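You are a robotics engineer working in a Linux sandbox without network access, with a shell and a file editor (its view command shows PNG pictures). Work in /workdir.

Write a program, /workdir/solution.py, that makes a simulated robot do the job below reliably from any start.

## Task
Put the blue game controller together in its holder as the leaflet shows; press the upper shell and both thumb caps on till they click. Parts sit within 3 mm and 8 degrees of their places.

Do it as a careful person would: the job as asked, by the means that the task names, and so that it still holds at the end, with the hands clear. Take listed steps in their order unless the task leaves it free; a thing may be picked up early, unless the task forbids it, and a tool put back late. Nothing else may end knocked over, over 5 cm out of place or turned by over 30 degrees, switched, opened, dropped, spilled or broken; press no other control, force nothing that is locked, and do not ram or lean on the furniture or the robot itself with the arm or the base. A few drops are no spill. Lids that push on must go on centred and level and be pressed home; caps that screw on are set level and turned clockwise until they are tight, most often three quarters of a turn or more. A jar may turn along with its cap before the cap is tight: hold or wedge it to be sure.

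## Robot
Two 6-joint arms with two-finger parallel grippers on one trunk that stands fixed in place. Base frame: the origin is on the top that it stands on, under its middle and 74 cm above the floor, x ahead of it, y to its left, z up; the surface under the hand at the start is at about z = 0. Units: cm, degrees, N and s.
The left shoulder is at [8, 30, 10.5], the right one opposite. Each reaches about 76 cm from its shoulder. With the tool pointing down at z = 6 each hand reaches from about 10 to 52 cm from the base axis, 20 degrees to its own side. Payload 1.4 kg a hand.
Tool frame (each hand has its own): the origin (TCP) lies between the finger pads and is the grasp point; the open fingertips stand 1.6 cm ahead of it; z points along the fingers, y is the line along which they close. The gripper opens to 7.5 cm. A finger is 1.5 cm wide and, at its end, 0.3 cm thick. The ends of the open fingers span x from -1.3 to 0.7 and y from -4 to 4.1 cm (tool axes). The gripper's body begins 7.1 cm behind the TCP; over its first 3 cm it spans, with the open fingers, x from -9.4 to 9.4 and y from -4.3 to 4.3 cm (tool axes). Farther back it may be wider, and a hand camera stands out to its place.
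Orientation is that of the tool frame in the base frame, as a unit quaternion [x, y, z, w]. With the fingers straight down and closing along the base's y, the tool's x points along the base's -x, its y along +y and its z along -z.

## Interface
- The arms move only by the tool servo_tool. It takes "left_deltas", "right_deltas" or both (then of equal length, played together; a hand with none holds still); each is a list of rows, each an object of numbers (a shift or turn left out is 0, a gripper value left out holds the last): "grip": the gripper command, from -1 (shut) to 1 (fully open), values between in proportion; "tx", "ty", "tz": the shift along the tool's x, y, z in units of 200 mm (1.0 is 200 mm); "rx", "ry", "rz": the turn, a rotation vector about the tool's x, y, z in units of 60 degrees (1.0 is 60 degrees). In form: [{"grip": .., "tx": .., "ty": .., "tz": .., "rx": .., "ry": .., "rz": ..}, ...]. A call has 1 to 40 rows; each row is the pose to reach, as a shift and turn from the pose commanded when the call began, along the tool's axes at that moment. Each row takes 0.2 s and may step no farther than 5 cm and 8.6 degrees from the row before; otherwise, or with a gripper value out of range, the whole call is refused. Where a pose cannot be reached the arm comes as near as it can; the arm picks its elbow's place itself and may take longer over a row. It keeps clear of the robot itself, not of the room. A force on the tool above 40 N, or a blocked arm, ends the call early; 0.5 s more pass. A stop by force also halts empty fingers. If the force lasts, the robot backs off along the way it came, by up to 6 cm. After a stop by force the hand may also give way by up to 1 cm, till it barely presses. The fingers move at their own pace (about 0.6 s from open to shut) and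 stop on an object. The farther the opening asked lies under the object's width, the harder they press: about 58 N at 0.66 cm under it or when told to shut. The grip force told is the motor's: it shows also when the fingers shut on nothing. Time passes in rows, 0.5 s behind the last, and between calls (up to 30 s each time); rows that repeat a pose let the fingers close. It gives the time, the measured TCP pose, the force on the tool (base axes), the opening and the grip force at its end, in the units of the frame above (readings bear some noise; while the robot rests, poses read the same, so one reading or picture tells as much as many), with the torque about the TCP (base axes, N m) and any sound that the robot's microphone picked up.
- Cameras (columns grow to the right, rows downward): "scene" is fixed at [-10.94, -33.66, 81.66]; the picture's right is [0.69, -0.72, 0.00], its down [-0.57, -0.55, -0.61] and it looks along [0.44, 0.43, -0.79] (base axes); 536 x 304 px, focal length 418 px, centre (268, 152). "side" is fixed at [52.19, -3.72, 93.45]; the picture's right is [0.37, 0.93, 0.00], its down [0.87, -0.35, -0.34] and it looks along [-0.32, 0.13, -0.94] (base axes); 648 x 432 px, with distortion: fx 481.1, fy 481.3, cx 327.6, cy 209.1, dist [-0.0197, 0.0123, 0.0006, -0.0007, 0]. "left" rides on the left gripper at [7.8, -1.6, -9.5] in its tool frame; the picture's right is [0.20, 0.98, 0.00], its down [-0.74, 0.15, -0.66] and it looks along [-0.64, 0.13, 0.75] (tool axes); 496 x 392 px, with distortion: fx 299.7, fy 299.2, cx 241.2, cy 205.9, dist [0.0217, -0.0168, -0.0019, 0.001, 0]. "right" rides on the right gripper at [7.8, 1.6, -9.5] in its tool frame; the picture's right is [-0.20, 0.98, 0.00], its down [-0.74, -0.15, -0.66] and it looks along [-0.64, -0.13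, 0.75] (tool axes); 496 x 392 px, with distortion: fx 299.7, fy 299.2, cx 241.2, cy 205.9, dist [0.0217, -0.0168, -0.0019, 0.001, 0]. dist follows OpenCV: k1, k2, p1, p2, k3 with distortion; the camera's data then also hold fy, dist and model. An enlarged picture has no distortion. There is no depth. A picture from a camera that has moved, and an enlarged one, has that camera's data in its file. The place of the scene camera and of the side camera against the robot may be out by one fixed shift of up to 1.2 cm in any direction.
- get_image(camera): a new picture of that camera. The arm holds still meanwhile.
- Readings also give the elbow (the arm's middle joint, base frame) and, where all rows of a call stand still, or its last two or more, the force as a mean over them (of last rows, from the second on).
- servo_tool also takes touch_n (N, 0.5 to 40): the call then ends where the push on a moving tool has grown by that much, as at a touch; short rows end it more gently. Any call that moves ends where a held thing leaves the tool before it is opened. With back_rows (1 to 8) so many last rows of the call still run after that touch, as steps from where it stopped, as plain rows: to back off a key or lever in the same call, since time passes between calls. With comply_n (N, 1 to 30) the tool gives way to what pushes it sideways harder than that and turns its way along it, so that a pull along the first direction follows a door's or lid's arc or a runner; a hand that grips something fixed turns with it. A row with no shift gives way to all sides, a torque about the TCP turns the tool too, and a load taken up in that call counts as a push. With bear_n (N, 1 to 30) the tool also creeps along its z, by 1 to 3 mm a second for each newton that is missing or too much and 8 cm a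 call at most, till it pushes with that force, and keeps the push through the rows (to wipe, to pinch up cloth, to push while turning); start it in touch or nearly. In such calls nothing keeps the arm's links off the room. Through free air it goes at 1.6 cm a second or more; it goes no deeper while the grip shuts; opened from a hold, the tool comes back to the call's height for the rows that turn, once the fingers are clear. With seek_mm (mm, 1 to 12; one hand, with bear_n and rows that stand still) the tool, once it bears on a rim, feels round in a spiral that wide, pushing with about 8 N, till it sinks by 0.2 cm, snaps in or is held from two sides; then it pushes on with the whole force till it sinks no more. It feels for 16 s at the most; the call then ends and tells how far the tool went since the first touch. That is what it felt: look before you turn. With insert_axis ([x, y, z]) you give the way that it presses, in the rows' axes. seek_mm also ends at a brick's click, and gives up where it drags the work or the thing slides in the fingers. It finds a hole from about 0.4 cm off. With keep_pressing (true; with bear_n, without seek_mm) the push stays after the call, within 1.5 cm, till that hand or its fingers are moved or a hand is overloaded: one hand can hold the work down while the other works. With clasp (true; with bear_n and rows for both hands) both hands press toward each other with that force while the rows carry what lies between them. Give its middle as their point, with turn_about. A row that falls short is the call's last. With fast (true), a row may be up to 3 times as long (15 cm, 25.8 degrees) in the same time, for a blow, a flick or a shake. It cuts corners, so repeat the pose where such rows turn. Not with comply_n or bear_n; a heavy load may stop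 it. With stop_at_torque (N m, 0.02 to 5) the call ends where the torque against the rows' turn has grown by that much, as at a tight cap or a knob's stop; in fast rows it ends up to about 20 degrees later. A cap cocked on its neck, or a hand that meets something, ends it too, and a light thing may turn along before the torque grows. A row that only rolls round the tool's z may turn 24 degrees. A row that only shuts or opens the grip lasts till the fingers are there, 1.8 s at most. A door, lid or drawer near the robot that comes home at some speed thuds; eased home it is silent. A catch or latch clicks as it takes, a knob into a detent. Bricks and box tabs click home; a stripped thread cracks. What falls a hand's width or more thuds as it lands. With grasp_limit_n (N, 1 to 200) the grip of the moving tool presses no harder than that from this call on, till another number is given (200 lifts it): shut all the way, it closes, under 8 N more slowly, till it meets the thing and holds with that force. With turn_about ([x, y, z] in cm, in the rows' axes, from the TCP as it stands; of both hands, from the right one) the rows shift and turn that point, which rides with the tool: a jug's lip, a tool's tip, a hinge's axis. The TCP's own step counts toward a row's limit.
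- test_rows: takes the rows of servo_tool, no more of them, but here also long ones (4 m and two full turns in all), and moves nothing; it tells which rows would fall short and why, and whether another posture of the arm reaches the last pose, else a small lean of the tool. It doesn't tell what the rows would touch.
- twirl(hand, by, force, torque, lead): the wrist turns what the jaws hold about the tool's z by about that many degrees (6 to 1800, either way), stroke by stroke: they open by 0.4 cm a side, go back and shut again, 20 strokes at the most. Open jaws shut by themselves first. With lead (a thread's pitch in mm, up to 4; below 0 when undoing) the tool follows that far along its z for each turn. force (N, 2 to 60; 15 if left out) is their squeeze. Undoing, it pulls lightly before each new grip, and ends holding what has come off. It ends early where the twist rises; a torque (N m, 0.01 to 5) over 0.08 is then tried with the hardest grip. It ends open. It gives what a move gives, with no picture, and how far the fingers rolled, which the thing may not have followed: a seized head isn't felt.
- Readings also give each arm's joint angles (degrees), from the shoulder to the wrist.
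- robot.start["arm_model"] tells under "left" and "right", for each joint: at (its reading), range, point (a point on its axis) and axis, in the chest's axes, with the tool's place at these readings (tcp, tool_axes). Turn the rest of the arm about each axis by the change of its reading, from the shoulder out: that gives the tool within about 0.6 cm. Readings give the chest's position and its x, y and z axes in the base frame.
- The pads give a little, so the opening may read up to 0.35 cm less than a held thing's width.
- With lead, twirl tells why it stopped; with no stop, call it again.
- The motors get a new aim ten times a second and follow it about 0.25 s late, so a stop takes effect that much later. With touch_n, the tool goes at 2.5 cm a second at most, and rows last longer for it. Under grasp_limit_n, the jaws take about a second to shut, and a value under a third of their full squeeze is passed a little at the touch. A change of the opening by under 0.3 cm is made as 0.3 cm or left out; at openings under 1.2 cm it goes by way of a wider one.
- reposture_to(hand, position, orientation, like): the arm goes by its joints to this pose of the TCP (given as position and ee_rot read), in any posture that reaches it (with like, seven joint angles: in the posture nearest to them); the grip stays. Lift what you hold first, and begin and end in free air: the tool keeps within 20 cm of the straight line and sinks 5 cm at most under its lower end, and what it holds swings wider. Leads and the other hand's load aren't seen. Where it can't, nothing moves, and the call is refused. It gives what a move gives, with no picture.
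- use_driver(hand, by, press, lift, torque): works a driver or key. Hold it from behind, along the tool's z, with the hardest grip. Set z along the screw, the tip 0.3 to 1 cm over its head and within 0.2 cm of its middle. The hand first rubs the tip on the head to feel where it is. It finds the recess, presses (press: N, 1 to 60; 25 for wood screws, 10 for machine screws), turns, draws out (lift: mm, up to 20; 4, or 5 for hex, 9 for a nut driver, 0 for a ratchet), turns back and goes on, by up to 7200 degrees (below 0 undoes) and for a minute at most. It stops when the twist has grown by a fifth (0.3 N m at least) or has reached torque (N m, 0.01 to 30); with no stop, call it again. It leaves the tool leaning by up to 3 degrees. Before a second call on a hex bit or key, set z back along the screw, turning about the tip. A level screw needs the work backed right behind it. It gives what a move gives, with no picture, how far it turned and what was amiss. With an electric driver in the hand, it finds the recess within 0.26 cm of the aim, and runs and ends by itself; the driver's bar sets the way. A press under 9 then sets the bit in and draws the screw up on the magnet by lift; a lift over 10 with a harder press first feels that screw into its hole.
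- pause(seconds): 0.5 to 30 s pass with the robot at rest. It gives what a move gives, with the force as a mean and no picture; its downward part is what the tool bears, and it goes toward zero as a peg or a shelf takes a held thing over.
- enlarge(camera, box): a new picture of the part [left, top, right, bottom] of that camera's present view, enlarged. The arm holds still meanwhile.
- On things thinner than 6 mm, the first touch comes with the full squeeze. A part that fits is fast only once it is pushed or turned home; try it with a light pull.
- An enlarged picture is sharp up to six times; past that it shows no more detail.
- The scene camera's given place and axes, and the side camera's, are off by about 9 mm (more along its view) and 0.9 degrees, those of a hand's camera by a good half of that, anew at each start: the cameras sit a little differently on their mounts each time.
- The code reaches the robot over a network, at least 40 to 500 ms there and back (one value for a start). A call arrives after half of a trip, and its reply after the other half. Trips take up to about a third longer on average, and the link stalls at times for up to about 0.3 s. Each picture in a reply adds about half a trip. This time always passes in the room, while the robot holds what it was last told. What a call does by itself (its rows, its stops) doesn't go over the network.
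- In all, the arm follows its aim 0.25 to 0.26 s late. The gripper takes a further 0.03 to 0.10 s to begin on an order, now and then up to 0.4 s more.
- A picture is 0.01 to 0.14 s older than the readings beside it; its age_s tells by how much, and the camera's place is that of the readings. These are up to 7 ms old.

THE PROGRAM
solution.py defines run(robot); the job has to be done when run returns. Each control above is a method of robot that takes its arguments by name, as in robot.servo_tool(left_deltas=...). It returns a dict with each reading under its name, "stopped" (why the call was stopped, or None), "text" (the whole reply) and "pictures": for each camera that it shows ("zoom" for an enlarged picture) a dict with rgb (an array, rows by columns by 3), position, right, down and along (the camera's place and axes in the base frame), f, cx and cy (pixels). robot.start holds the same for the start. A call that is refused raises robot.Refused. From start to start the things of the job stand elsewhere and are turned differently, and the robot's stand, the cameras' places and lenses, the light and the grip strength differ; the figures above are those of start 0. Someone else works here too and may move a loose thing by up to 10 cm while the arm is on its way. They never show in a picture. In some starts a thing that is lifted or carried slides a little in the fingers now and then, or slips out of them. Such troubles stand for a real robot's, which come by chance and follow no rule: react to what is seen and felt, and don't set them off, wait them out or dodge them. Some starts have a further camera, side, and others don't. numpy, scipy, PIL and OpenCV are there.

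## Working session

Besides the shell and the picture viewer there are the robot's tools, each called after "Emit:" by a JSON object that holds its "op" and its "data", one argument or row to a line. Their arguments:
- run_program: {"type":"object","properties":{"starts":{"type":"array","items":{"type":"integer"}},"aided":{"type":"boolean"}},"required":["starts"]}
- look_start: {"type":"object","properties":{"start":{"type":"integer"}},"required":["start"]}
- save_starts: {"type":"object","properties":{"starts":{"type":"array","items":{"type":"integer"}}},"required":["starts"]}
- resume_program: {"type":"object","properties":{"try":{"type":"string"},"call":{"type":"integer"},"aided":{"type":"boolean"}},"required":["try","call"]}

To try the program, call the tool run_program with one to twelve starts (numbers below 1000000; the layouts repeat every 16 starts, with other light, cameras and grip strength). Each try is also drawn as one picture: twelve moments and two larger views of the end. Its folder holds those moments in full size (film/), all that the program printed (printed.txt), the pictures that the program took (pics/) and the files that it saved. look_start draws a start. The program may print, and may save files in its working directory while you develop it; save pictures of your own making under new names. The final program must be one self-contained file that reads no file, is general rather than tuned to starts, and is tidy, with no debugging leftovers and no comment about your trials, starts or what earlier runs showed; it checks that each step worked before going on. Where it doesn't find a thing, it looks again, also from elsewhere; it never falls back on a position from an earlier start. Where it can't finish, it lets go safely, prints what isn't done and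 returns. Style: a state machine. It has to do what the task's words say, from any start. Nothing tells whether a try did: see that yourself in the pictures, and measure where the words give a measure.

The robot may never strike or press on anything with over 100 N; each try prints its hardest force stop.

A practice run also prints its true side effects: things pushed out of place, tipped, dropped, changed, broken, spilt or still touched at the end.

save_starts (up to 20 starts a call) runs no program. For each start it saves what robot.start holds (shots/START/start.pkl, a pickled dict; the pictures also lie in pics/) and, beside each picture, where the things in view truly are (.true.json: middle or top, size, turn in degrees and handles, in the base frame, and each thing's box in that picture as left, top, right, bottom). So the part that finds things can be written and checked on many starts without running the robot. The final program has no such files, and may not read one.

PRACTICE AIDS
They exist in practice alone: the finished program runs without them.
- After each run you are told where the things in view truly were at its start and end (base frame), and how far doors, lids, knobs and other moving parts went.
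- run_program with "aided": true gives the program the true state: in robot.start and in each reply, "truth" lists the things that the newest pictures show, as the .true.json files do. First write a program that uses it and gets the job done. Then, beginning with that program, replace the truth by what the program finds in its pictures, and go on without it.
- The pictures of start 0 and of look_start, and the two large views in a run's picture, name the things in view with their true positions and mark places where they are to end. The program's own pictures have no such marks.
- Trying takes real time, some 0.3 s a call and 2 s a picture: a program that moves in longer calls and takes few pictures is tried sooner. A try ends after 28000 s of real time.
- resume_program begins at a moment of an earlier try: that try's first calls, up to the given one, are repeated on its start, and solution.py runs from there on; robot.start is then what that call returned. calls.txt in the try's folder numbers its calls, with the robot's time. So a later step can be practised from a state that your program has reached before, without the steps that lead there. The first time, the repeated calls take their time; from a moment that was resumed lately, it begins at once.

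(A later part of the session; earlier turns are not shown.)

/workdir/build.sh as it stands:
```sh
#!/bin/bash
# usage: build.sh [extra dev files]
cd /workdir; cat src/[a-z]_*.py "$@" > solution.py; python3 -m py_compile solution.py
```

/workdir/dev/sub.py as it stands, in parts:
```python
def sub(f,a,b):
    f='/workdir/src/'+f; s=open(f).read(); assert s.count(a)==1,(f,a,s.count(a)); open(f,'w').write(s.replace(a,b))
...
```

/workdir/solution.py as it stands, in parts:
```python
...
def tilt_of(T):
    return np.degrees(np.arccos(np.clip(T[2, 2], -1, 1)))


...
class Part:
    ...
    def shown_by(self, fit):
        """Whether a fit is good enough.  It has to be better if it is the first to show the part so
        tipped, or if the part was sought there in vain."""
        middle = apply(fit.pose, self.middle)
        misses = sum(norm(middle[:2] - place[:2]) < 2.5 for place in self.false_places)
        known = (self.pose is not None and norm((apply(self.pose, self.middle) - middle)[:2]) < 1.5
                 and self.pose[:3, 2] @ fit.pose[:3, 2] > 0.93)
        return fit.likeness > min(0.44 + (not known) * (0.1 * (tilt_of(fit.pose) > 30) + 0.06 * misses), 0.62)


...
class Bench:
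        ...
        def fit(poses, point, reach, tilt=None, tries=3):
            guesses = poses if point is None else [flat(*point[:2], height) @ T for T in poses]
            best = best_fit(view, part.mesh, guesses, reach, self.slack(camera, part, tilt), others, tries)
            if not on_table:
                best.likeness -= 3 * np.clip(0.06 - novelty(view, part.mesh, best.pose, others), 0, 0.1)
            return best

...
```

```bash
cd /workdir; grep -E "==|PRINT|STOP|  move " runs/060_start140/log.txt | grep -v "head pan" | cut -c1-190 | head -44; grep -E "locate.* (0\.[4-9][0-9]) n" runs/060_start140/log.txt | head -12 | cut -c1-120
```

```text
[784 254s] == plan board (t 0)
[784 254s] == review board (t 0)
[794 262s] PRINT key row: it has been knocked out of its place
[794 262s] == recover key row (t 0)
[800 265s] == plan key row (t 0)
[800 265s] == search key row (t 0)
[838 508s] == plan key row (t 0)
[838 508s] == review key row (t 0)
[858 526s] == next_part key row (t 0)
[858 526s] == plan board (t 0)
[858 526s]   move left board cost 1.4 (90, 1.58, [-5, 0]) open 3.2 tool yaw -30 tilt 0 from [34.99 29.96  0.  ] tilt 0 spot (array([20. , 12.5]), 180, 0)  
[858 526s] == approach board (t 0)
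[862 533s]   move left board cost -1.1 (90, 1.58, [-5, 0]) open 3.2 tool yaw -29 tilt 0 from [34.85 29.77 -0.  ] tilt 0 spot (array([20. , 12.5]), 180, 0)  AT
[863 533s] == come_down board (t 0)
[870 537s] == grasp board (t 1647)
[873 540s] == set_aside board (t 1651)
[884 552s] == plan board (t 1664)
[884 553s]   move left board cost 0.3 (90, 2.4, [0.0, -0.8]) open 4.0 tool yaw -90 tilt 0 from [20.   12.49  0.  ] tilt 0 spot None  
[884 553s] == approach board (t 1664)
[888 558s]   move left board cost -2.2 (90, 2.4, [0.0, -0.8]) open 4.0 tool yaw -90 tilt 0 from [19.9  12.51  0.  ] tilt 0 spot None  AT
[889 558s] == come_down board (t 0)
[897 564s] == grasp board (t 1677)
[900 568s] == carry board (t 1681)
[904 573s] == insert board (t 0)
[915 589s] == release board (t 0)
[919 594s] == inspect board (t 1705)
[922 597s] == next_part board (t 0)
[922 597s] == plan key row (t 0)
[922 597s]   move left key row cost 0.2 (90, 4.39, [0.0, 0.0]) open 6.0 tool yaw -30 tilt 0 from [35.16 27.03  0.  ] tilt 0 spot None  
[922 597s] == approach key row (t 0)
[925 603s] PRINT key row: the key row isn't where it was seen
[925 603s] == recover key row (t 0)
[931 607s] == plan key row (t 0)
[931 607s] == search key row (t 0)
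[1018 965s] == plan key row (t 0)
[1018 965s]   move left key row cost 2.3 (90, 4.39, [0.0, 0.0]) open 6.0 tool yaw 0 tilt 20 from [39.85 11.63  2.17] tilt 5 spot (array([37.5, 27.5]), -60, 0)  AT
[1018 965s] == approach key row (t 0)
[1023 1001s]   move left key row cost -2.4 (90, 4.39, [0.0, 0.0]) open 6.0 tool yaw -0 tilt 12 from [40.09 11.17  2.81] tilt 12 spot (array([37.5, 27.5]), -60, 0)  AT
[1024 1001s] == come_down key row (t 0)
[1033 1006s] == grasp key row (t 2080)
[1036 1009s] == set_aside key row (t 2084)
[1047 1019s] == plan key row (t 2098)
[1047 1019s] == review key row (t 2098)
[1067 1035s] == next_part key row (t 0)
[808 286s]    #11 locate key row score 0.55 n 222 at [40.64 11.77  1.17] yaw 92.0 tilt 107.8 moved [-0.17  0.12  0.12  0
[810 304s]    #13 locate key row score 0.41 n 288 at [36.86 11.31  1.29] yaw 90.1 tilt 12.9 moved [ 0.16 -0.07 -0.35 -0.
[811 314s]    #14 locate key row score 0.43 n 289 at [37.01 11.4   1.01] yaw 91.9 tilt 12.8 moved [ 0.3   0.02 -0.63  3.
[812 320s]    #15 locate key row score 0.46 n 14 at [41.4   4.47  0.6 ] yaw 171.6 tilt 0.0 moved [ 0.01  0.13 -0.    0. 
[825 413s]    #26 locate key row score 0.42 n 282 at [37.08 11.9   1.21] yaw 89.6 tilt 15.5 moved [ 0.19 -0.2  -0.43 -3.
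[826 423s]    #27 locate key row score 0.45 n 196 at [36.69 12.44  2.25] yaw 93.6 tilt 21.3 moved [ 0.05 -0.05  0.01 -0.
[838 508s]    #38 locate key row score 0.52 n 260 at [35.16 27.03  0.12] yaw 60.3 tilt 0.1 moved [ 0.01 -0.03  0.12  0.0
[861 531s]    #48 locate board score 0.61 n 582 at [34.7  29.69 -0.07] yaw -119.4 tilt 0.8 moved [-0.03 -0.03 -0.07  0.8
[887 556s]    #56 locate board score 0.67 n 538 at [19.75 12.37  0.32] yaw 179.8 tilt 1.4 moved [ 0.06  0.14  0.32 -1.28
[945 651s]    #87 locate key row score 0.46 n 110 at [-7.84  0.21  0.44] yaw 0.0 tilt 91.3 moved [-0.06 -0.03 -0.01  1.3
[1018 965s]    #145 locate key row score 0.75 n 259 at [39.85 11.63  2.17] yaw 90.4 tilt 4.6 moved [ 0.15 -0.07 -0.09  0
[1022 994s]    #146 locate key row score 0.70 n 256 at [40.09 11.17  2.81] yaw 89.9 tilt 12.1 moved [-0.45 -0.09  0.35 -
```

```bash
cd /workdir; cat > /tmp/p5.py <<'E'
exec(open('/workdir/dev/sub.py').read())
sub(G,'''        return fit.likeness > min(0.44 + (not known) * (0.1 * (tilt_of(fit.pose) > 30) + 0.06 * misses), 0.62)
''','''        enough = min(0.44 + (not known) * (0.1 * (tilt_of(fit.pose) > 30) + 0.06 * misses), 0.62)
        return fit.count > 25 and fit.likeness > enough
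''')
E
python3 /tmp/p5.py; cat src/b_mesh.py src/c_models.py; ./build.sh; awk 'length>120{print FILENAME": "FNR}' solution.py; python3 -m pyflakes solution.py 2>&1 | head
```

```text
# ---------------------------------------------------------------- meshes

def circle(radius, x=0.0, y=0.0, corners=20):
    a = np.arange(corners) * 2 * np.pi / corners
    radius *= 1 + (np.pi / corners) ** 2 / 3
    return np.c_[x + radius * np.cos(a), y + radius * np.sin(a)]


def oblong(length, width, x=0.0, y=0.0, radius=0.0):
    """Counter-clockwise outline of a rectangle, with rounded corners if a radius is given."""
    points = []
    for k, (sx, sy) in enumerate(((1, 1), (-1, 1), (-1, -1), (1, -1))):
        for a in np.radians(90 * k + np.linspace(0, 90, 4 if radius else 1)):
            points.append((x + sx * (length / 2 - radius) + radius * np.cos(a),
                           y + sy * (width / 2 - radius) + radius * np.sin(a)))
    return np.array(points)


def cross(length, width, x=0.0, y=0.0):
    a, b = length / 2, width / 2
    quarter = np.array([a - 1j * b, a + 1j * b, b + 1j * b])
    points = np.concatenate([quarter * 1j ** k for k in range(4)])
    return np.c_[x + points.real, y + points.imag]


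def inset(outline, by):
    side = np.roll(outline, -1, 0) - outline
    ahead = np.c_[-side[:, 1], side[:, 0]] / np.linalg.norm(side, axis=1)[:, None]
    behind = np.roll(ahead, 1, 0)
    return outline + by * (ahead + behind) / (1 + (ahead * behind).sum(1))[:, None]


def triangulate(outline):
    """Ear clipping of a counter-clockwise polygon."""
    def area(a, b, c):
        return (b[0] - a[0]) * (c[..., 1] - a[1]) - (b[1] - a[1]) * (c[..., 0] - a[0])

    left, triangles = list(range(len(outline))), []
    while len(left) > 2:
        for k in range(len(left)):
            ear = [left[k - 2], left[k - 1], left[k]]
            a, b, c = outline[ear]
            rest = outline[[i for i in left if i not in ear]]
            inside = (area(a, b, rest) > 0) & (area(b, c, rest) > 0) & (area(c, a, rest) > 0)
            if area(a, b, c) > 0 and not inside.any():
                break
        triangles.append(ear)
        left.remove(ear[1])
    return triangles


SOLID, PIERCED, MOUTH = range(3)


class Mesh:
    """Coloured triangles, and the lines between them that may show as edges.

    A line of sight that passes both mouths of a hole goes on through all pierced faces.
    """

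    def __init__(self):
        self.points = np.zeros((0, 3))
        self.faces = np.zeros((0, 3), int)
        self.colours = np.zeros((0, 3))
        self.kinds = np.zeros(0, int)
        self.lines = np.zeros((0, 2), int)

    def loft(self, colour, *rings, kind=SOLID):
        """Skin rings of (outline, height[, colour from here on]) and close both ends."""
        n = len(rings[0][0])
        here = np.arange(n)
        after = (here + 1) % n
        for k, (outline, height, *paint) in enumerate(rings):
            colour = paint[0] if paint else colour
            first = len(self.points)
            self.points = np.vstack([self.points, np.c_[outline, np.broadcast_to(height, n)]])
            lines = [np.c_[here, after]]
            if k < len(rings) - 1:
                faces = np.vstack([np.c_[here, after, after + n], np.c_[here, after + n, here + n]])
                lines.append(np.c_[here, here + n])
            else:
                faces = np.array(triangulate(outline))
            if k == 0 and len(rings) > 1:
                faces = np.vstack([faces, np.array(triangulate(outline))[:, ::-1]])
            self.faces = np.vstack([self.faces, faces + first])
            self.lines = np.vstack([self.lines, np.vstack(lines) + first])
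            self.colours = np.vstack([self.colours, np.tile(colour, (len(faces), 1))])
            self.kinds = np.r_[self.kinds, np.full(len(faces), kind)]
        return self

    def prism(self, colour, outline, foot, top):
        return self.loft(colour, (outline, foot), (outline, top))

    def patch(self, colour, outline, height, kind=SOLID):
        return self.loft(colour, (outline, height + 0.002), kind=kind)


def joined(placed):
    """One mesh out of several (mesh, pose) pairs."""
    whole = Mesh()
    for mesh, T in placed:
        whole.faces = np.vstack([whole.faces, mesh.faces + len(whole.points)])
        whole.lines = np.vstack([whole.lines, mesh.lines + len(whole.points)])
        whole.colours = np.vstack([whole.colours, mesh.colours])
        whole.kinds = np.r_[whole.kinds, mesh.kinds]
        whole.points = np.vstack([whole.points, apply(T, mesh.points)])
    return whole


# ---------------------------------------------------------------- the things of the job
# The holder's frame lies on the table under the lower shell: x runs along the controller
# to the robot's right, y away from the robot.  A part's frame lies in its underside.

TABLE, BLACK, GREY, WHITE = (85, 125, 100), (42, 42, 44), (165, 165, 165), (205, 205, 200)
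BLUE, DEEP_BLUE, ORANGE = (55, 100, 170), (42, 78, 135), (225, 120, 40)

HALF_OUTLINE = np.array([(3.77, -0.97), (4.07, -2.81), (4.33, -3.53), (4.85, -4.10), (5.56, -4.42), (6.33, -4.44),
                         (7.05, -4.16), (7.59, -3.65), (7.91, -2.97), (7.94, -2.23), (7.46, 0.83), (7.50, 2.36),
                         (7.32, 3.27), (6.85, 3.97), (6.14, 4.45), (5.30, 4.62)])
OUTLINE = np.vstack([HALF_OUTLINE, HALF_OUTLINE[::-1] * (-1, 1)])
PLATE_TOP, FLOOR, RIM, POST_TOP, LEAFLET_SETBACK = 0.6, 0.9, 1.81, 2.1, 17.15


def leaflet_mesh():
    """The leaflet's sheet, which leans back from the middle of its lower edge."""
    return joined([(Mesh().prism(WHITE, oblong(42, 28.6, 0, 14.3), -0.3, 0), pose((0, 0, 0.1), turn((68, 0, 0))))])


def plate_mesh():
    mesh = Mesh().prism((200, 200, 195), oblong(18.92, 12.33, radius=0.77), 0, PLATE_TOP)
    pins = [(0, 5.07), (0, -1.42)]
    for side in (1, -1):
        pins += [(side * 4.49, 5.07), (side * 8.05, -0.06), (side * 6.24, -4.89)]
        for y in (5.4, -5.38):
            mesh.patch((150, 150, 150), circle(0.4, side * 8.7, y, 12), PLATE_TOP)
    for x, y in pins:
        mesh.loft((200, 200, 195), (circle(0.4, x, y, 10), PLATE_TOP), (circle(0.32, x, y, 10), 1.42))
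    return mesh


def lower_shell_mesh():
    foot, inner = inset(OUTLINE, 0.045), inset(OUTLINE, 0.23)
    mesh = Mesh().loft(BLUE, (foot, PLATE_TOP), (OUTLINE, RIM), (inner, RIM), (inner, FLOOR, DEEP_BLUE))
    for side in (1, -1):
        ring, well = circle(1.24, side * 5.92, -2.36), circle(1.033, side * 5.92, -2.36)
        mesh.loft(BLUE, (ring, FLOOR), (ring, 1.515), (well, 1.515), (well, FLOOR + 0.01, DEEP_BLUE))
        mesh.prism(BLUE, oblong(4.37, 0.22, 0, 1.8 + side * 1.67), FLOOR, 1.25)
        mesh.prism(BLUE, oblong(0.22, 2.3, side * 2.6, 1.8), FLOOR, 1.25)
        for y in (0.33, 3.43):
            mesh.prism(BLUE, circle(0.35, side * 3.5, y, 12), FLOOR, POST_TOP)
        mesh.prism(BLUE, circle(0.187, side * 3.5, 3.43, 10), POST_TOP, 2.7)
    return mesh


def motor_mesh(band, weight):
    body = circle(0.99, corners=28)
    mesh = Mesh().loft((60, 70, 70), (body, 0), (body, 0.23, band), (body, 1.47, (115, 150, 135)),
                       (body, 1.73, (170, 170, 175)))
    return mesh.prism((150, 110, 25), circle(weight, corners=28), 1.885, 2.3)


def battery_mesh():
    mesh = Mesh().prism(WHITE, oblong(4.8, 3.02, radius=0.185), 0, 1.0)
    for y in (1.0, -1.0):
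        mesh.patch(ORANGE, oblong(4.2, 0.5, 0, y), 1.0)
    return mesh.patch(ORANGE, circle(0.33, corners=12), 1.0)


def board_mesh():
    mesh = Mesh().prism((30, 85, 45), oblong(12.4, 4.4, radius=0.57), 0, 0.16)
    for outer, inner in ((oblong(2.395, 2.395, 0, -0.8, 0.29), oblong(1.477, 1.477, 0, -0.8, 0.01)),
                         (oblong(5.49, 1.39, 0, 1.448, 0.2), oblong(5.075, 0.98, 0, 1.448, 0.01))):
        mesh.loft(GREY, (outer, 0.16), (outer, 0.58), (inner, 0.58), (inner, 0.255, (125, 125, 125)))
    for x in (5.0, -5.0):
        box, stick = oblong(1.58, 1.58, x), circle(0.21, x, 0, 10)
        mesh.loft((80, 100, 85), (box, 0.16), (box, 1.067, GREY))
        mesh.prism(BLACK, circle(0.44, x, 0, 12), 1.067, 1.29)
        mesh.loft(WHITE, (stick, 1.29), (stick, 1.95), (circle(0.12, x, 0, 10), 2.09))
    return mesh


def key_row_mesh():
    strip = oblong(5.0, 0.9)
    mesh = Mesh().loft((75, 75, 78), (strip, 0), (strip, 0.52, (50, 50, 52)))
    for x in 1.157 * np.arange(-1.5, 2):
        key, crown = oblong(0.92, 0.835, x, 0, 0.145), oblong(0.6, 0.52, x, 0, 0.08)
        mesh.loft((255, 140, 40), (key, 0.52), (key, 1.48), (crown, 1.7, (220, 120, 38)))
    return mesh


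def cross_key_mesh():
    side, disc, arms = (185, 182, 150), circle(1.25, corners=24), cross(2.21, 0.806)
    mesh = Mesh().prism(side, oblong(1.4, 1.4), 0, 0.3).loft(side, (disc, 0.3), (disc, 0.51, (160, 157, 130)))
    return mesh.loft(side, (arms, 0.51), (arms, 1.51, (175, 172, 142)), (inset(arms, 0.126), 1.7, (190, 187, 155)))


def upper_shell_mesh():
    top, dark = 1.83, (22, 34, 50)
    mesh = Mesh().loft((65, 110, 185), (OUTLINE, 0), (OUTLINE, top), kind=PIERCED)
    for hole in (circle(0.77, 5.0, 1.86), circle(0.77, -5.0, 1.86), cross(2.37, 0.97, 0, 1.07),
                 oblong(4.52, 0.93, 0, 3.295)):
        mesh.patch(dark, hole, top, MOUTH).patch(dark, hole, top - 0.25, MOUTH)
    return mesh


def cap_mesh():
    stem, head, crown = (circle(radius, corners=24) for radius in (0.58, 1.0, 0.88))
    return Mesh().loft(BLACK, (stem, 0), (stem, 1.04), (head, 1.04), (head, 1.565, (50, 50, 52)),
                       (crown, 1.7, (56, 56, 58)))


def finger_mesh(opening):
    """Both fingers in the tool frame: wedges whose straight edge faces the hand camera."""
    mesh = Mesh()
    for side in (1, -1):
        rings = []
        for z, back, thickness in ((-7.5, -6.4, 2.38), (-4.78, -6.4, 2.38), (-2.67, -4.36, 1.47),
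                                   (-0.86, -2.86, 0.71), (1.6, -0.44, 0.26)):
            front, inner = 0.7 - 0.014 * (1.6 - z), 0.054 * (1.6 - z) - 0.05
            middle = side * (opening + thickness + inner) / 2
            rings.append((oblong(front - back, thickness - inner, (front + back) / 2, middle), z))
        mesh.loft(BLACK, *rings)
    return mesh


PLATE, LOWER_SHELL = plate_mesh(), lower_shell_mesh()
python3.13: No module named pyflakes
```

```bash
cd /workdir; ./build.sh; cp -r src /tmp/src_061; cp solution.py /tmp/final_061.py; tail -5 solution.py
```

```text
        return step_between(self.seat(part), hand.pose @ self.grip)


def run(robot):
    Job(robot).run()
```

Emit:
{"op": "run_program", "data": {
  "starts": [152,153,154,155,156,157,158,159,160,161,162,163]
}}

```text
start 152: the program ran to its end; ended at 608 s after 608 calls; force stops 0; side effects: none; picture: runs/061_start152/film.png
truly, at the start (base frame, cm): red rumble motor middle [31.7, 0.2, 1.2], turned 5.0 degrees; yellow rumble motor middle [26.0, 32.3, 1.2], turned -80.0 degrees; battery pack middle [34.9, 25.9, 0.6], turned 16.0 degrees; controller board middle [15.0, 24.5, 1.1], turned 93.0 degrees; cross key middle [16.0, 6.4, 0.9], turned -84.0 degrees; orange key row middle [13.9, -9.3, 0.9], turned 161.0 degrees; upper controller shell middle [33.2, -17.4, 1.0], turned -5.0 degrees; thumb cap middle [45.5, 5.5, 0.9], turned -147.0 degrees; thumb cap middle [44.0, 11.3, 0.9], turned -25.0 degrees; small board rest middle [41.5, 31.0, 0.7], turned -90.0 degrees; keypad board middle [42.0, -35.0, 2.4], turned -90.0 degrees; key switch middle [27.8, -30.5, 0.8], turned -90.0 degrees; key switch middle [28.2, -25.5, 0.8], turned -90.0 degrees; key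 switch middle [22.4, -30.5, 0.8], turned -90.0 degrees; key switch middle [22.0, -25.5, 0.8], turned -90.0 degrees; lower controller shell middle [31.8, 12.0, 1.7], turned -90.0 degrees
truly, at the end (base frame, cm): red rumble motor middle [29.2, 17.9, 2.1], turned 80.0 degrees; yellow rumble motor middle [29.3, 6.0, 2.1], turned -139.0 degrees; battery pack middle [33.4, 12.0, 1.5], turned -90.0 degrees; controller board middle [33.5, 12.0, 3.2], turned -91.0 degrees; cross key middle [32.6, 12.0, 3.2], turned -1.0 degrees; orange key row middle [34.9, 11.9, 3.2], turned -91.0 degrees; upper controller shell middle [31.7, 12.0, 2.8], turned -90.0 degrees; thumb cap middle [33.5, 17.0, 4.3], turned -42.0 degrees; thumb cap middle [33.4, 7.0, 4.3], turned 51.0 degrees; small board rest middle [41.5, 31.0, 0.7], turned -90.0 degrees; keypad board middle [42.0, -35.0, 2.4], turned -90.0 degrees; key switch middle [27.8, -30.5, 0.8], turned -90.0 degrees; key switch middle [28.2, -25.5, 0.8], turned -90.0 degrees; key switch middle [22.4, -30.5, 0.8], turned -90.0 degrees; key switch middle [22.0, -25.5, 0.8], turned -90.0 degrees; lower controller shell middle [31.7, 12.0, 1.7], turned -90.0 degrees
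the controller is assembled

start 153: the program ran to its end; ended at 705 s after 555 calls; force stops 0; side effects: none; picture: runs/061_start153/film.png
truly, at the start (base frame, cm): red rumble motor middle [38.8, 36.4, 1.2], turned 155.0 degrees; yellow rumble motor middle [49.4, 15.3, 1.2], turned -8.0 degrees; battery pack middle [46.4, 25.4, 0.6], turned 115.0 degrees; controller board middle [20.9, 25.8, 1.1], turned -4.0 degrees; cross key middle [38.9, 29.6, 0.9], turned -44.0 degrees; orange key row middle [11.5, 5.1, 0.9], turned 11.0 degrees; upper controller shell middle [34.2, -4.0, 1.0], turned 31.0 degrees; thumb cap middle [46.9, -11.2, 0.9], turned 75.0 degrees; thumb cap middle [24.7, 18.3, 0.9], turned -88.0 degrees; keypad board middle [47.0, -30.0, 2.4], turned -90.0 degrees; key switch middle [33.2, -30.5, 0.8], turned -90.0 degrees; key switch middle [32.8, -25.5, 0.8], turned -90.0 degrees; small board rest middle [46.5, 36.0, 0.7], turned -90.0 degrees; key switch middle [33.2, -20.5, 0.8], turned -90.0 degrees; lower controller shell middle [36.8, 17.0, 1.7], turned -90.0 degrees; key switch middle [27.0, -30.5, 0.8], turned -90.0 degrees
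truly, at the end (base frame, cm): red rumble motor middle [34.4, 23.0, 2.1], turned 140.0 degrees; yellow rumble motor middle [34.4, 11.1, 2.1], turned 79.0 degrees; battery pack middle [38.6, 17.0, 1.5], turned 90.0 degrees; controller board middle [38.5, 17.0, 3.2], turned -90.0 degrees; cross key middle [37.7, 17.0, 3.2], turned 0.0 degrees; orange key row middle [40.0, 17.0, 3.2], turned 90.0 degrees; upper controller shell middle [36.8, 17.1, 2.8], turned -90.0 degrees; thumb cap middle [38.5, 12.0, 4.3], turned 164.0 degrees; thumb cap middle [38.5, 22.0, 4.3], turned -59.0 degrees; keypad board middle [47.0, -30.0, 2.4], turned -90.0 degrees; key switch middle [33.2, -30.5, 0.8], turned -90.0 degrees; long board rest middle [47.0, -30.0, 0.7], turned -90.0 degrees; key switch middle [32.8, -25.5, 0.8], turned -90.0 degrees; small board rest middle [46.5, 36.0, 0.7], turned -90.0 degrees; key switch middle [33.2, -20.5, 0.8], turned -90.0 degrees; lower controller shell middle [36.8, 17.0, 1.7], turned -90.0 degrees
upper shell: the upper shell isn't where it was seen
the controller is assembled

start 154: the program ran to its end; ended at 118 s after 147 calls; force stops 0; side effects: none; picture: runs/061_start154/film.png
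truly, at the start (base frame, cm): red rumble motor middle [18.4, -0.4, 1.2], turned 168.0 degrees; yellow rumble motor middle [41.9, 26.0, 1.2], turned 65.0 degrees; battery pack middle [16.9, 14.2, 0.6], turned -94.0 degrees; controller board middle [54.5, 40.7, 1.1], turned 159.0 degrees; cross key middle [25.1, -4.7, 0.9], turned 128.0 degrees; orange key row middle [44.7, 4.5, 0.9], turned -128.0 degrees; upper controller shell middle [35.8, -9.6, 1.0], turned -99.0 degrees; thumb cap middle [20.7, 21.2, 0.9], turned 47.0 degrees; key switch middle [32.8, -30.5, 0.8], turned -90.0 degrees; keypad board middle [47.0, -35.0, 2.4], turned -90.0 degrees; key switch middle [33.2, -25.5, 0.8], turned -90.0 degrees; key switch middle [33.2, -35.5, 0.8], turned -90.0 degrees; long board rest middle [47.0, -35.0, 0.7], turned -90.0 degrees; small board rest middle [49.5, 33.1, 0.7], turned -89.0 degrees; key switch middle [27.0, -25.5, 0.8], turned -90.0 degrees; lower controller shell middle [36.8, 12.0, 1.7], turned -90.0 degrees
truly, at the end (base frame, cm): red rumble motor middle [18.4, -0.4, 1.2], turned 168.0 degrees; yellow rumble motor middle [41.9, 26.0, 1.2], turned 65.0 degrees; battery pack middle [16.9, 14.2, 0.6], turned -94.0 degrees; controller board middle [54.5, 40.7, 1.1], turned 159.0 degrees; cross key middle [25.1, -4.7, 0.9], turned 128.0 degrees; orange key row middle [44.7, 4.5, 0.9], turned -128.0 degrees; upper controller shell middle [35.8, -9.6, 1.0], turned -99.0 degrees; thumb cap middle [20.7, 21.2, 0.9], turned 47.0 degrees; thumb cap middle [45.7, -1.4, 0.9], turned 115.0 degrees; key switch middle [32.8, -30.5, 0.8], turned -90.0 degrees; keypad board middle [47.0, -35.0, 2.4], turned -90.0 degrees; key switch middle [33.2, -25.5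, 0.8], turned -90.0 degrees; key switch middle [33.2, -35.5, 0.8], turned -90.0 degrees; long board rest middle [47.0, -35.0, 0.7], turned -90.0 degrees; small board rest middle [49.5, 33.1, 0.7], turned -89.0 degrees; key switch middle [27.0, -25.5, 0.8], turned -90.0 degrees
lower shell: no free way
lower shell: no free way
lower shell: no free way
lower shell: no free way
lower shell: no free way
lower shell: no free way
lower shell: no free way
lower shell: no free way
lower shell: no free way
lower shell: no free way
lower shell: no free way
lower shell: no free way
lower shell: no free way
lower shell: no free way
lower shell: no free way
lower shell: no free way
lower shell: no free way
lower shell: no free way
lower shell: no free way
lower shell: no free way
lower shell: no free way
not done: red motor, yellow motor, battery, board, key row, cross key, upper shell, left thumb cap, right thumb cap

start 155: the program ran to its end; ended at 585 s after 549 calls; force stops 0; side effects: none; picture: runs/061_start155/film.png
truly, at the start (base frame, cm): red rumble motor middle [13.5, 57.3, 1.2], turned -106.0 degrees; yellow rumble motor middle [38.7, 54.0, 1.2], turned 92.0 degrees; battery pack middle [21.2, 47.1, 0.6], turned -157.0 degrees; controller board middle [33.4, 65.6, 1.1], turned -143.0 degrees; cross key middle [27.4, 34.0, 0.9], turned 126.0 degrees; orange key row middle [17.7, 20.7, 0.9], turned 35.0 degrees; upper controller shell middle [36.4, 18.0, 1.0], turned 150.0 degrees; thumb cap middle [49.8, 46.8, 0.9], turned 6.0 degrees; thumb cap middle [17.9, 37.5, 0.9], turned -47.0 degrees; keypad case middle [36.2, -20.0, 1.0], turned -90.0 degrees; keypad battery middle [46.5, -43.5, 0.5], turned -90.0 degrees; keypad cover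 middle [27.0, -20.0, 0.6], turned -90.0 degrees; small board rest middle [40.3, 62.3, 0.7], turned -72.0 degrees; leaflet middle [63.6, -20.0, 13.3], turned -90.0 degrees; keypad board middle [47.0, -5.0, 2.4], turned -90.0 degrees; key switch middle [27.0, -5.5, 0.8], turned -90.0 degrees
truly, at the end (base frame, cm): red rumble motor middle [34.4, 47.9, 2.1], turned -149.0 degrees; yellow rumble motor middle [34.4, 36.0, 2.1], turned -4.0 degrees; battery pack middle [38.6, 41.9, 1.5], turned 90.0 degrees; controller board middle [38.5, 41.9, 3.2], turned -90.0 degrees; cross key middle [37.7, 41.9, 3.2], turned 90.0 degrees; orange key row middle [39.9, 41.9, 3.2], turned 90.0 degrees; upper controller shell middle [36.8, 42.0, 2.8], turned -90.0 degrees; thumb cap middle [38.5, 46.9, 4.3], turned 80.0 degrees; thumb cap middle [38.5, 36.9, 4.3], turned -120.0 degrees; keypad case middle [36.2, -20.0, 1.0], turned -90.0 degrees; keypad battery middle [46.5, -43.5, 0.5], turned -90.0 degrees; keypad cover middle [27.0, -20.0, 0.6], turned -90.0 degrees; small board rest middle [40.3, 62.3, 0.7], turned -72.0 degrees; leaflet middle [63.6, -20.0, 13.3], turned -90.0 degrees; keypad board middle [47.0, -5.0, 2.4], turned -90.0 degrees; key switch middle [27.0, -5.5, 0.8], turned -90.0 degrees
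the controller is assembled

start 156: the program ran to its end; ended at 1191 s after 923 calls; force stops 0; side effects: none; picture: runs/061_start156/film.png
truly, at the start (base frame, cm): red rumble motor middle [18.1, -6.0, 1.2], turned -178.0 degrees; yellow rumble motor middle [26.5, 13.9, 1.2], turned 137.0 degrees; battery pack middle [35.7, 36.7, 0.6], turned -159.0 degrees; controller board middle [20.3, 24.5, 1.1], turned -92.0 degrees; cross key middle [45.9, 5.8, 0.9], turned 115.0 degrees; orange key row middle [22.2, -12.5, 0.9], turned 6.0 degrees; upper controller shell middle [40.4, -9.4, 1.0], turned 88.0 degrees; thumb cap middle [27.0, -7.3, 0.9], turned -56.0 degrees; thumb cap middle [49.7, 11.4, 0.9], turned -116.0 degrees; small board rest middle [46.5, 31.0, 0.7], turned -90.0 degrees; key switch middle [32.8, -30.5, 0.8], turned -90.0 degrees; keypad board middle [47.0, -35.0, 2.4], turned -90.0 degrees; key switch middle [33.2, -25.5, 0.8], turned -90.0 degrees; key switch middle [33.2, -35.5, 0.8], turned -90.0 degrees; long board rest middle [47.0, -35.0, 0.7], turned -90.0 degrees; key switch middle [27.4, -30.5, 0.8], turned -90.0 degrees
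truly, at the end (base frame, cm): red rumble motor middle [34.3, 18.0, 2.1], turned 160.0 degrees; yellow rumble motor middle [34.3, 6.2, 2.1], turned 166.0 degrees; battery pack middle [38.5, 12.1, 1.5], turned 90.0 degrees; controller board middle [38.5, 12.1, 3.2], turned -91.0 degrees; cross key middle [37.7, 12.1, 3.2], turned 180.0 degrees; orange key row middle [39.9, 12.0, 3.2], turned 89.0 degrees; upper controller shell middle [36.7, 12.1, 2.8], turned -90.0 degrees; thumb cap middle [38.5, 17.1, 4.3], turned -117.0 degrees; thumb cap middle [38.4, 7.1, 4.3], turned 19.0 degrees; small board rest middle [46.5, 31.0, 0.7], turned -90.0 degrees; key switch middle [32.8, -30.5, 0.8], turned -90.0 degrees; keypad board middle [47.0, -35.0, 2.4], turned -90.0 degrees; key switch middle [33.2, -25.5, 0.8], turned -90.0 degrees; key switch middle [33.2, -35.5, 0.8], turned -90.0 degrees; long board rest middle [47.0, -35.0, 0.7], turned -90.0 degrees; key switch middle [27.4, -30.5, 0.8], turned -90.0 degrees
yellow motor: the yellow motor isn't where it was seen
upper shell: it doesn't go into its seat
yellow motor: it has been knocked out of its place
the controller is assembled

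start 157: the program ran to its end; ended at 596 s after 503 calls; force stops 0; side effects: none; picture: runs/061_start157/film.png
truly, at the start (base frame, cm): red rumble motor middle [28.4, 47.9, 1.2], turned 146.0 degrees; yellow rumble motor middle [16.1, 45.5, 1.2], turned 161.0 degrees; battery pack middle [16.8, 38.8, 0.6], turned -160.0 degrees; controller board middle [33.9, 35.9, 1.1], turned -171.0 degrees; cross key middle [27.1, 14.1, 0.9], turned 20.0 degrees; orange key row middle [24.8, 24.4, 0.9], turned 169.0 degrees; upper controller shell middle [30.1, -0.5, 1.0], turned -117.0 degrees; thumb cap middle [16.7, 17.0, 0.9], turned -53.0 degrees; thumb cap middle [26.2, 19.6, 0.9], turned -64.0 degrees; keypad board middle [47.0, -25.0, 2.4], turned -90.0 degrees; lower controller shell middle [36.8, 22.0, 1.7], turned -90.0 degrees; key switch middle [33.2, -25.5, 0.8], turned -90.0 degrees; long board rest middle [47.0, -25.0, 0.7], turned -90.0 degrees; keypad case middle [36.2, -40.0, 1.0], turned -90.0 degrees; key switch middle [32.8, -20.5, 0.8], turned -90.0 degrees; small board rest middle [46.5, 41.0, 0.7], turned -90.0 degrees
truly, at the end (base frame, cm): red rumble motor middle [34.3, 27.9, 2.1], turned 176.0 degrees; yellow rumble motor middle [34.3, 16.1, 2.1], turned 161.0 degrees; battery pack middle [38.4, 22.1, 1.5], turned 90.0 degrees; controller board middle [38.5, 22.0, 3.2], turned -90.0 degrees; cross key middle [37.7, 22.0, 3.2], turned 90.0 degrees; orange key row middle [39.9, 22.0, 3.2], turned 90.0 degrees; upper controller shell middle [36.8, 22.0, 2.8], turned -90.0 degrees; thumb cap middle [38.5, 27.0, 4.3], turned -23.0 degrees; thumb cap middle [38.5, 17.0, 4.3], turned -63.0 degrees; keypad board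 middle [47.0, -25.0, 2.4], turned -90.0 degrees; lower controller shell middle [36.8, 22.0, 1.7], turned -90.0 degrees; key switch middle [33.2, -25.5, 0.8], turned -90.0 degrees; long board rest middle [47.0, -25.0, 0.7], turned -90.0 degrees; keypad case middle [36.2, -40.0, 1.0], turned -90.0 degrees; key switch middle [32.8, -20.5, 0.8], turned -90.0 degrees; small board rest middle [46.5, 41.0, 0.7], turned -90.0 degrees
the controller is assembled

start 158: the program ran to its end; ended at 841 s after 625 calls; force stops 0; side effects: none; picture: runs/061_start158/film.png
truly, at the start (base frame, cm): red rumble motor middle [23.6, 7.5, 1.2], turned 67.0 degrees; yellow rumble motor middle [28.5, 33.9, 1.2], turned -85.0 degrees; battery pack middle [17.2, 17.7, 0.6], turned -85.0 degrees; controller board middle [37.7, 30.8, 1.1], turned -180.0 degrees; cross key middle [14.5, 1.6, 0.9], turned -145.0 degrees; orange key row middle [45.6, 7.5, 0.9], turned 1.0 degrees; upper controller shell middle [38.6, -7.8, 1.0], turned 89.0 degrees; thumb cap middle [29.3, -4.7, 0.9], turned 112.0 degrees; thumb cap middle [23.9, 0.6, 0.9], turned -120.0 degrees; keypad board middle [47.0, -30.0, 2.4], turned -90.0 degrees; key switch middle [33.2, -30.5, 0.8], turned -90.0 degrees; long board rest middle [47.0, -30.0, 0.7], turned -90.0 degrees; key switch middle [32.8, -25.5, 0.8], turned -90.0 degrees; small board rest middle [46.5, 36.0, 0.7], turned -90.0 degrees; key switch middle [33.2, -20.5, 0.8], turned -90.0 degrees; lower controller shell middle [36.8, 17.0, 1.7], turned -90.0 degrees
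truly, at the end (base frame, cm): controller board middle [38.5, 17.0, 3.2], turned -90.0 degrees; cross key middle [37.7, 17.1, 3.2], turned -180.0 degrees; orange key row middle [40.0, 17.0, 3.2], turned -90.0 degrees; upper controller shell middle [36.8, 17.1, 2.8], turned -90.0 degrees; thumb cap middle [38.5, 12.0, 4.3], turned 24.0 degrees; thumb cap middle [38.5, 22.0, 4.3], turned -60.0 degrees; key switch middle [33.2, -30.5, 0.8], turned -90.0 degrees; keypad board middle [47.0, -30.0, 2.4], turned -90.0 degrees; key switch middle [32.8, -25.5, 0.8], turned -90.0 degrees; long board rest middle [47.0, -30.0, 0.7], turned -90.0 degrees; small board rest middle [46.5, 36.0, 0.7], turned -90.0 degrees; key switch middle [33.2, -20.5, 0.8], turned -90.0 degrees; lower controller shell middle [36.8, 17.1, 1.7], turned -90.0 degrees; key switch middle [27.0, -30.5, 0.8], turned -90.0 degrees; key switch middle [27.4, -25.5, 0.8], turned -90.0 degrees; key switch middle [27.0, -20.5, 0.8], turned -90.0 degrees
right thumb cap: the right thumb cap has gone from under the hand
the controller is assembled

start 159: the program ran to its end; ended at 752 s after 704 calls; force stops 0; side effects: none; picture: runs/061_start159/film.png
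truly, at the start (base frame, cm): red rumble motor middle [25.1, 12.7, 1.2], turned 132.0 degrees; yellow rumble motor middle [25.4, 1.3, 1.2], turned -96.0 degrees; battery pack middle [58.7, 39.5, 0.6], turned 100.0 degrees; controller board middle [37.7, 33.9, 1.1], turned 164.0 degrees; cross key middle [18.6, -11.1, 0.9], turned -39.0 degrees; orange key row middle [15.0, 2.5, 0.9], turned -106.0 degrees; upper controller shell middle [40.0, -10.1, 1.0], turned -90.0 degrees; thumb cap middle [20.3, 5.7, 0.9], turned -108.0 degrees; thumb cap middle [51.2, -12.6, 0.9], turned 27.0 degrees; small board rest middle [46.5, 31.0, 0.7], turned -90.0 degrees; key switch middle [32.8, -30.5, 0.8], turned -90.0 degrees; keypad board middle [47.0, -35.0, 2.4], turned -90.0 degrees; key switch middle [33.2, -25.5, 0.8], turned -90.0 degrees; key switch middle [33.2, -35.5, 0.8], turned -90.0 degrees; long board rest middle [47.0, -35.0, 0.7], turned -90.0 degrees; key switch middle [27.4, -30.5, 0.8], turned -90.0 degrees
truly, at the end (base frame, cm): red rumble motor middle [34.3, 17.9, 2.1], turned 152.0 degrees; yellow rumble motor middle [34.5, 5.9, 2.2], turned -120.0 degrees; controller board middle [38.5, 12.0, 3.2], turned -91.0 degrees; cross key middle [37.7, 12.0, 3.2], turned 89.0 degrees; orange key row middle [39.9, 12.0, 3.2], turned -91.0 degrees; upper controller shell middle [36.7, 12.0, 2.8], turned -90.0 degrees; thumb cap middle [38.5, 17.0, 4.3], turned -79.0 degrees; thumb cap middle [38.4, 7.0, 4.3], turned 146.0 degrees; small board rest middle [46.5, 31.0, 0.7], turned -90.0 degrees; keypad board middle [47.0, -35.0, 2.4], turned -90.0 degrees; key switch middle [32.8, -30.5, 0.8], turned -90.0 degrees; key switch middle [33.2, -25.5, 0.8],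 turned -90.0 degrees; long board rest middle [47.0, -35.0, 0.7], turned -90.0 degrees; key switch middle [33.2, -35.5, 0.8], turned -90.0 degrees; key switch middle [27.4, -30.5, 0.8], turned -90.0 degrees; key switch middle [27.0, -25.5, 0.8], turned -90.0 degrees
the controller is assembled

start 160: the program ran to its end; ended at 668 s after 609 calls; force stops 0; side effects: none; picture: runs/061_start160/film.png
truly, at the start (base frame, cm): red rumble motor middle [34.8, 17.3, 1.2], turned -2.0 degrees; yellow rumble motor middle [11.7, 13.7, 1.2], turned -55.0 degrees; battery pack middle [35.9, 5.2, 0.6], turned -165.0 degrees; controller board middle [26.3, 35.8, 1.1], turned -5.0 degrees; cross key middle [44.2, -16.1, 0.9], turned -142.0 degrees; orange key row middle [17.3, 4.2, 0.9], turned 3.0 degrees; upper controller shell middle [23.8, -11.8, 1.0], turned -80.0 degrees; thumb cap middle [39.9, 20.4, 0.9], turned -136.0 degrees; thumb cap middle [30.4, 24.6, 0.9], turned -95.0 degrees; small board rest middle [36.5, 31.0, 0.7], turned -90.0 degrees; keypad board middle [37.0, -35.0, 2.4], turned -90.0 degrees; long board rest middle [37.0, -35.0, 0.7], turned -90.0 degrees; key switch middle [22.8, -30.5, 0.8], turned -90.0 degrees; key switch middle [23.2, -25.5, 0.8], turned -90.0 degrees; key switch middle [23.2, -35.5, 0.8], turned -90.0 degrees; leaflet middle [53.6, 12.0, 13.3], turned -90.0 degrees
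truly, at the end (base frame, cm): red rumble motor middle [24.3, 18.0, 2.1], turned -3.0 degrees; yellow rumble motor middle [24.4, 6.1, 2.1], turned -72.0 degrees; battery pack middle [28.6, 12.1, 1.5], turned -90.0 degrees; controller board middle [28.5, 12.1, 3.2], turned -91.0 degrees; cross key middle [27.7, 12.0, 3.2], turned -1.0 degrees; orange key row middle [29.9, 12.0, 3.2], turned -91.0 degrees; upper controller shell middle [26.8, 12.1, 2.8], turned -91.0 degrees; thumb cap middle [28.5, 7.1, 4.3], turned -46.0 degrees; thumb cap middle [28.6, 17.1, 4.3], turned -113.0 degrees; small board rest middle [36.5, 31.0, 0.7], turned -90.0 degrees; keypad board middle [37.0, -35.0, 2.4], turned -90.0 degrees; long board rest middle [37.0, -35.0, 0.7], turned -90.0 degrees; key switch middle [22.8, -30.5, 0.8], turned -90.0 degrees; key switch middle [23.2, -25.5, 0.8], turned -90.0 degrees; key switch middle [23.2, -35.5, 0.8], turned -90.0 degrees; leaflet middle [53.6, 12.0, 13.3], turned -90.0 degrees
the controller is assembled

start 161: the program ran to its end; ended at 817 s after 566 calls; force stops 0; side effects: none; picture: runs/061_start161/film.png
truly, at the start (base frame, cm): red rumble motor middle [28.3, 14.8, 1.2], turned -44.0 degrees; yellow rumble motor middle [32.1, 48.1, 1.2], turned 52.0 degrees; battery pack middle [23.5, 31.6, 0.6], turned -59.0 degrees; controller board middle [23.1, 46.5, 1.1], turned 66.0 degrees; cross key middle [39.4, 4.2, 0.9], turned -119.0 degrees; orange key row middle [27.8, -6.2, 0.9], turned 145.0 degrees; upper controller shell middle [19.5, 6.9, 1.0], turned -86.0 degrees; thumb cap middle [45.1, 13.2, 0.9], turned -7.0 degrees; thumb cap middle [48.4, 20.9, 0.9], turned -16.0 degrees; keypad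 board middle [47.0, -25.0, 2.4], turned -90.0 degrees; lower controller shell middle [36.8, 22.0, 1.7], turned -90.0 degrees; key switch middle [33.2, -25.5, 0.8], turned -90.0 degrees; keypad case middle [36.2, -40.0, 1.0], turned -90.0 degrees; key switch middle [32.8, -20.5, 0.8], turned -90.0 degrees; small board rest middle [46.5, 41.0, 0.7], turned -90.0 degrees; key switch middle [27.0, -25.5, 0.8], turned -90.0 degrees
truly, at the end (base frame, cm): red rumble motor middle [34.3, 28.0, 2.1], turned -10.0 degrees; yellow rumble motor middle [34.3, 16.1, 2.1], turned 52.0 degrees; battery pack middle [38.5, 22.1, 1.5], turned -90.0 degrees; controller board middle [38.5, 22.0, 3.2], turned -91.0 degrees; cross key middle [37.7, 22.1, 3.2], turned -1.0 degrees; orange key row middle [39.9, 22.0, 3.2], turned 89.0 degrees; upper controller shell middle [36.8, 22.0, 2.8], turned -90.0 degrees; thumb cap middle [38.6, 27.0, 4.3], turned 127.0 degrees; thumb cap middle [38.4, 17.0, 4.3], turned 74.0 degrees; lower controller shell middle [36.8, 22.1, 1.7], turned -90.0 degrees; keypad board middle [47.0, -25.0, 2.4], turned -90.0 degrees; key switch middle [33.2, -25.5, 0.8], turned -90.0 degrees; keypad case middle [36.2, -40.0, 1.0], turned -90.0 degrees; key switch middle [32.8, -20.5, 0.8], turned -90.0 degrees; small board rest middle [46.5, 41.0, 0.7], turned -90.0 degrees; key switch middle [27.0, -25.5, 0.8], turned -90.0 degrees
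upper shell: stopped in row 5 (left hand): the held thing left the tool; the commanded pose is now the measured one
upper shell: slipped out of the fingers
the controller is assembled

start 162: the program ran to its end; ended at 683 s after 563 calls; force stops 0; side effects: none; picture: runs/061_start162/film.png
truly, at the start (base frame, cm): red rumble motor middle [23.5, 9.4, 1.2], turned -37.0 degrees; yellow rumble motor middle [25.0, 32.5, 1.2], turned -89.0 degrees; battery pack middle [19.9, 22.9, 0.6], turned -139.0 degrees; controller board middle [39.6, 34.1, 2.3], turned -41.0 degrees; cross key middle [9.8, 9.2, 0.9], turned -68.0 degrees; orange key row middle [19.5, -15.7, 0.9], turned 168.0 degrees; upper controller shell middle [31.6, -10.4, 1.0], turned -72.0 degrees; thumb cap middle [18.0, -8.5, 0.9], turned -147.0 degrees; thumb cap middle [20.3, 15.4, 0.9], turned -114.0 degrees; small board rest middle [39.8, 28.8, 0.7], turned -109.0 degrees; keypad board middle [42.0, -35.0, 2.4], turned -90.0 degrees; long board rest middle [42.0, -35.0, 0.7], turned -90.0 degrees; key switch middle [27.8, -30.5, 0.8], turned -90.0 degrees; key switch middle [28.2, -25.5, 0.8], turned -90.0 degrees; key switch middle [28.2, -35.5, 0.8], turned -90.0 degrees; key switch middle [22.4, -30.5, 0.8], turned -90.0 degrees
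truly, at the end (base frame, cm): red rumble motor middle [29.3, 17.8, 2.1], turned -52.0 degrees; yellow rumble motor middle [29.2, 6.0, 2.1], turned -166.0 degrees; battery pack middle [33.4, 11.9, 1.5], turned 89.0 degrees; controller board middle [33.5, 11.9, 3.2], turned -91.0 degrees; cross key middle [32.7, 11.9, 3.2], turned -1.0 degrees; orange key row middle [34.9, 11.9, 3.2], turned -91.0 degrees; upper controller shell middle [31.7, 11.9, 2.8], turned -90.0 degrees; thumb cap middle [33.6, 16.9, 4.3], turned 168.0 degrees; thumb cap middle [33.4, 6.9, 4.3], turned -99.0 degrees; small board rest middle [39.8, 28.8, 0.7], turned -109.0 degrees; keypad board middle [42.0, -35.0, 2.4], turned -90.0 degrees; long board rest middle [42.0, -35.0, 0.7], turned -90.0 degrees; key switch middle [27.8, -30.5, 0.8], turned -90.0 degrees; key switch middle [28.2, -25.5, 0.8], turned -90.0 degrees; key switch middle [28.2, -35.5, 0.8], turned -90.0 degrees; key switch middle [22.4, -30.5, 0.8], turned -90.0 degrees
the controller is assembled

start 163: the program ran to its end; ended at 537 s after 492 calls; force stops 0; side effects: none; picture: runs/061_start163/film.png
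truly, at the start (base frame, cm): red rumble motor middle [44.0, 24.4, 1.2], turned -179.0 degrees; yellow rumble motor middle [19.0, 31.0, 1.2], turned -131.0 degrees; battery pack middle [22.8, 37.6, 0.6], turned 142.0 degrees; controller board middle [38.4, 38.6, 1.1], turned -171.0 degrees; cross key middle [32.4, 9.0, 0.9], turned -158.0 degrees; orange key row middle [28.2, 29.0, 0.9], turned 64.0 degrees; upper controller shell middle [36.0, -5.1, 1.0], turned 149.0 degrees; thumb cap middle [22.6, 13.1, 0.9], turned 42.0 degrees; thumb cap middle [22.4, 21.5, 0.9], turned -176.0 degrees; lower controller shell middle [36.8, 22.0, 1.7], turned -90.0 degrees; small board rest middle [45.5, 34.5, 0.7], turned -101.0 degrees; keypad board middle [47.0, -25.0, 2.4], turned -90.0 degrees; long board rest middle [47.0, -25.0, 0.7], turned -90.0 degrees; keypad case middle [36.2, -40.0, 1.0], turned -90.0 degrees; keypad cover middle [27.0, -40.0, 0.6], turned -90.0 degrees; leaflet middle [62.3, 20.9, 13.3], turned -90.0 degrees
truly, at the end (base frame, cm): red rumble motor middle [34.4, 27.9, 2.1], turned -89.0 degrees; yellow rumble motor middle [34.3, 16.0, 2.1], turned 158.0 degrees; battery pack middle [38.5, 21.9, 1.5], turned 90.0 degrees; controller board middle [38.5, 22.0, 3.2], turned -91.0 degrees; cross key middle [37.7, 22.0, 3.2], turned -91.0 degrees; orange key row middle [39.9, 21.9, 3.2], turned 89.0 degrees; upper controller shell middle [36.8, 22.0, 2.8], turned -90.0 degrees; thumb cap middle [38.6, 27.0, 4.3], turned 86.0 degrees; thumb cap middle [38.4, 17.0, 4.3], turned 167.0 degrees; lower controller shell middle [36.8, 22.0, 1.7], turned -90.0 degrees; small board rest middle [45.5, 34.5, 0.7], turned -101.0 degrees; keypad board middle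 [47.0, -25.0, 2.4], turned -90.0 degrees; long board rest middle [47.0, -25.0, 0.7], turned -90.0 degrees; keypad case middle [36.2, -40.0, 1.0], turned -90.0 degrees; keypad cover middle [27.0, -40.0, 0.6], turned -90.0 degrees; leaflet middle [62.3, 20.9, 13.3], turned -90.0 degrees
the controller is assembled
```

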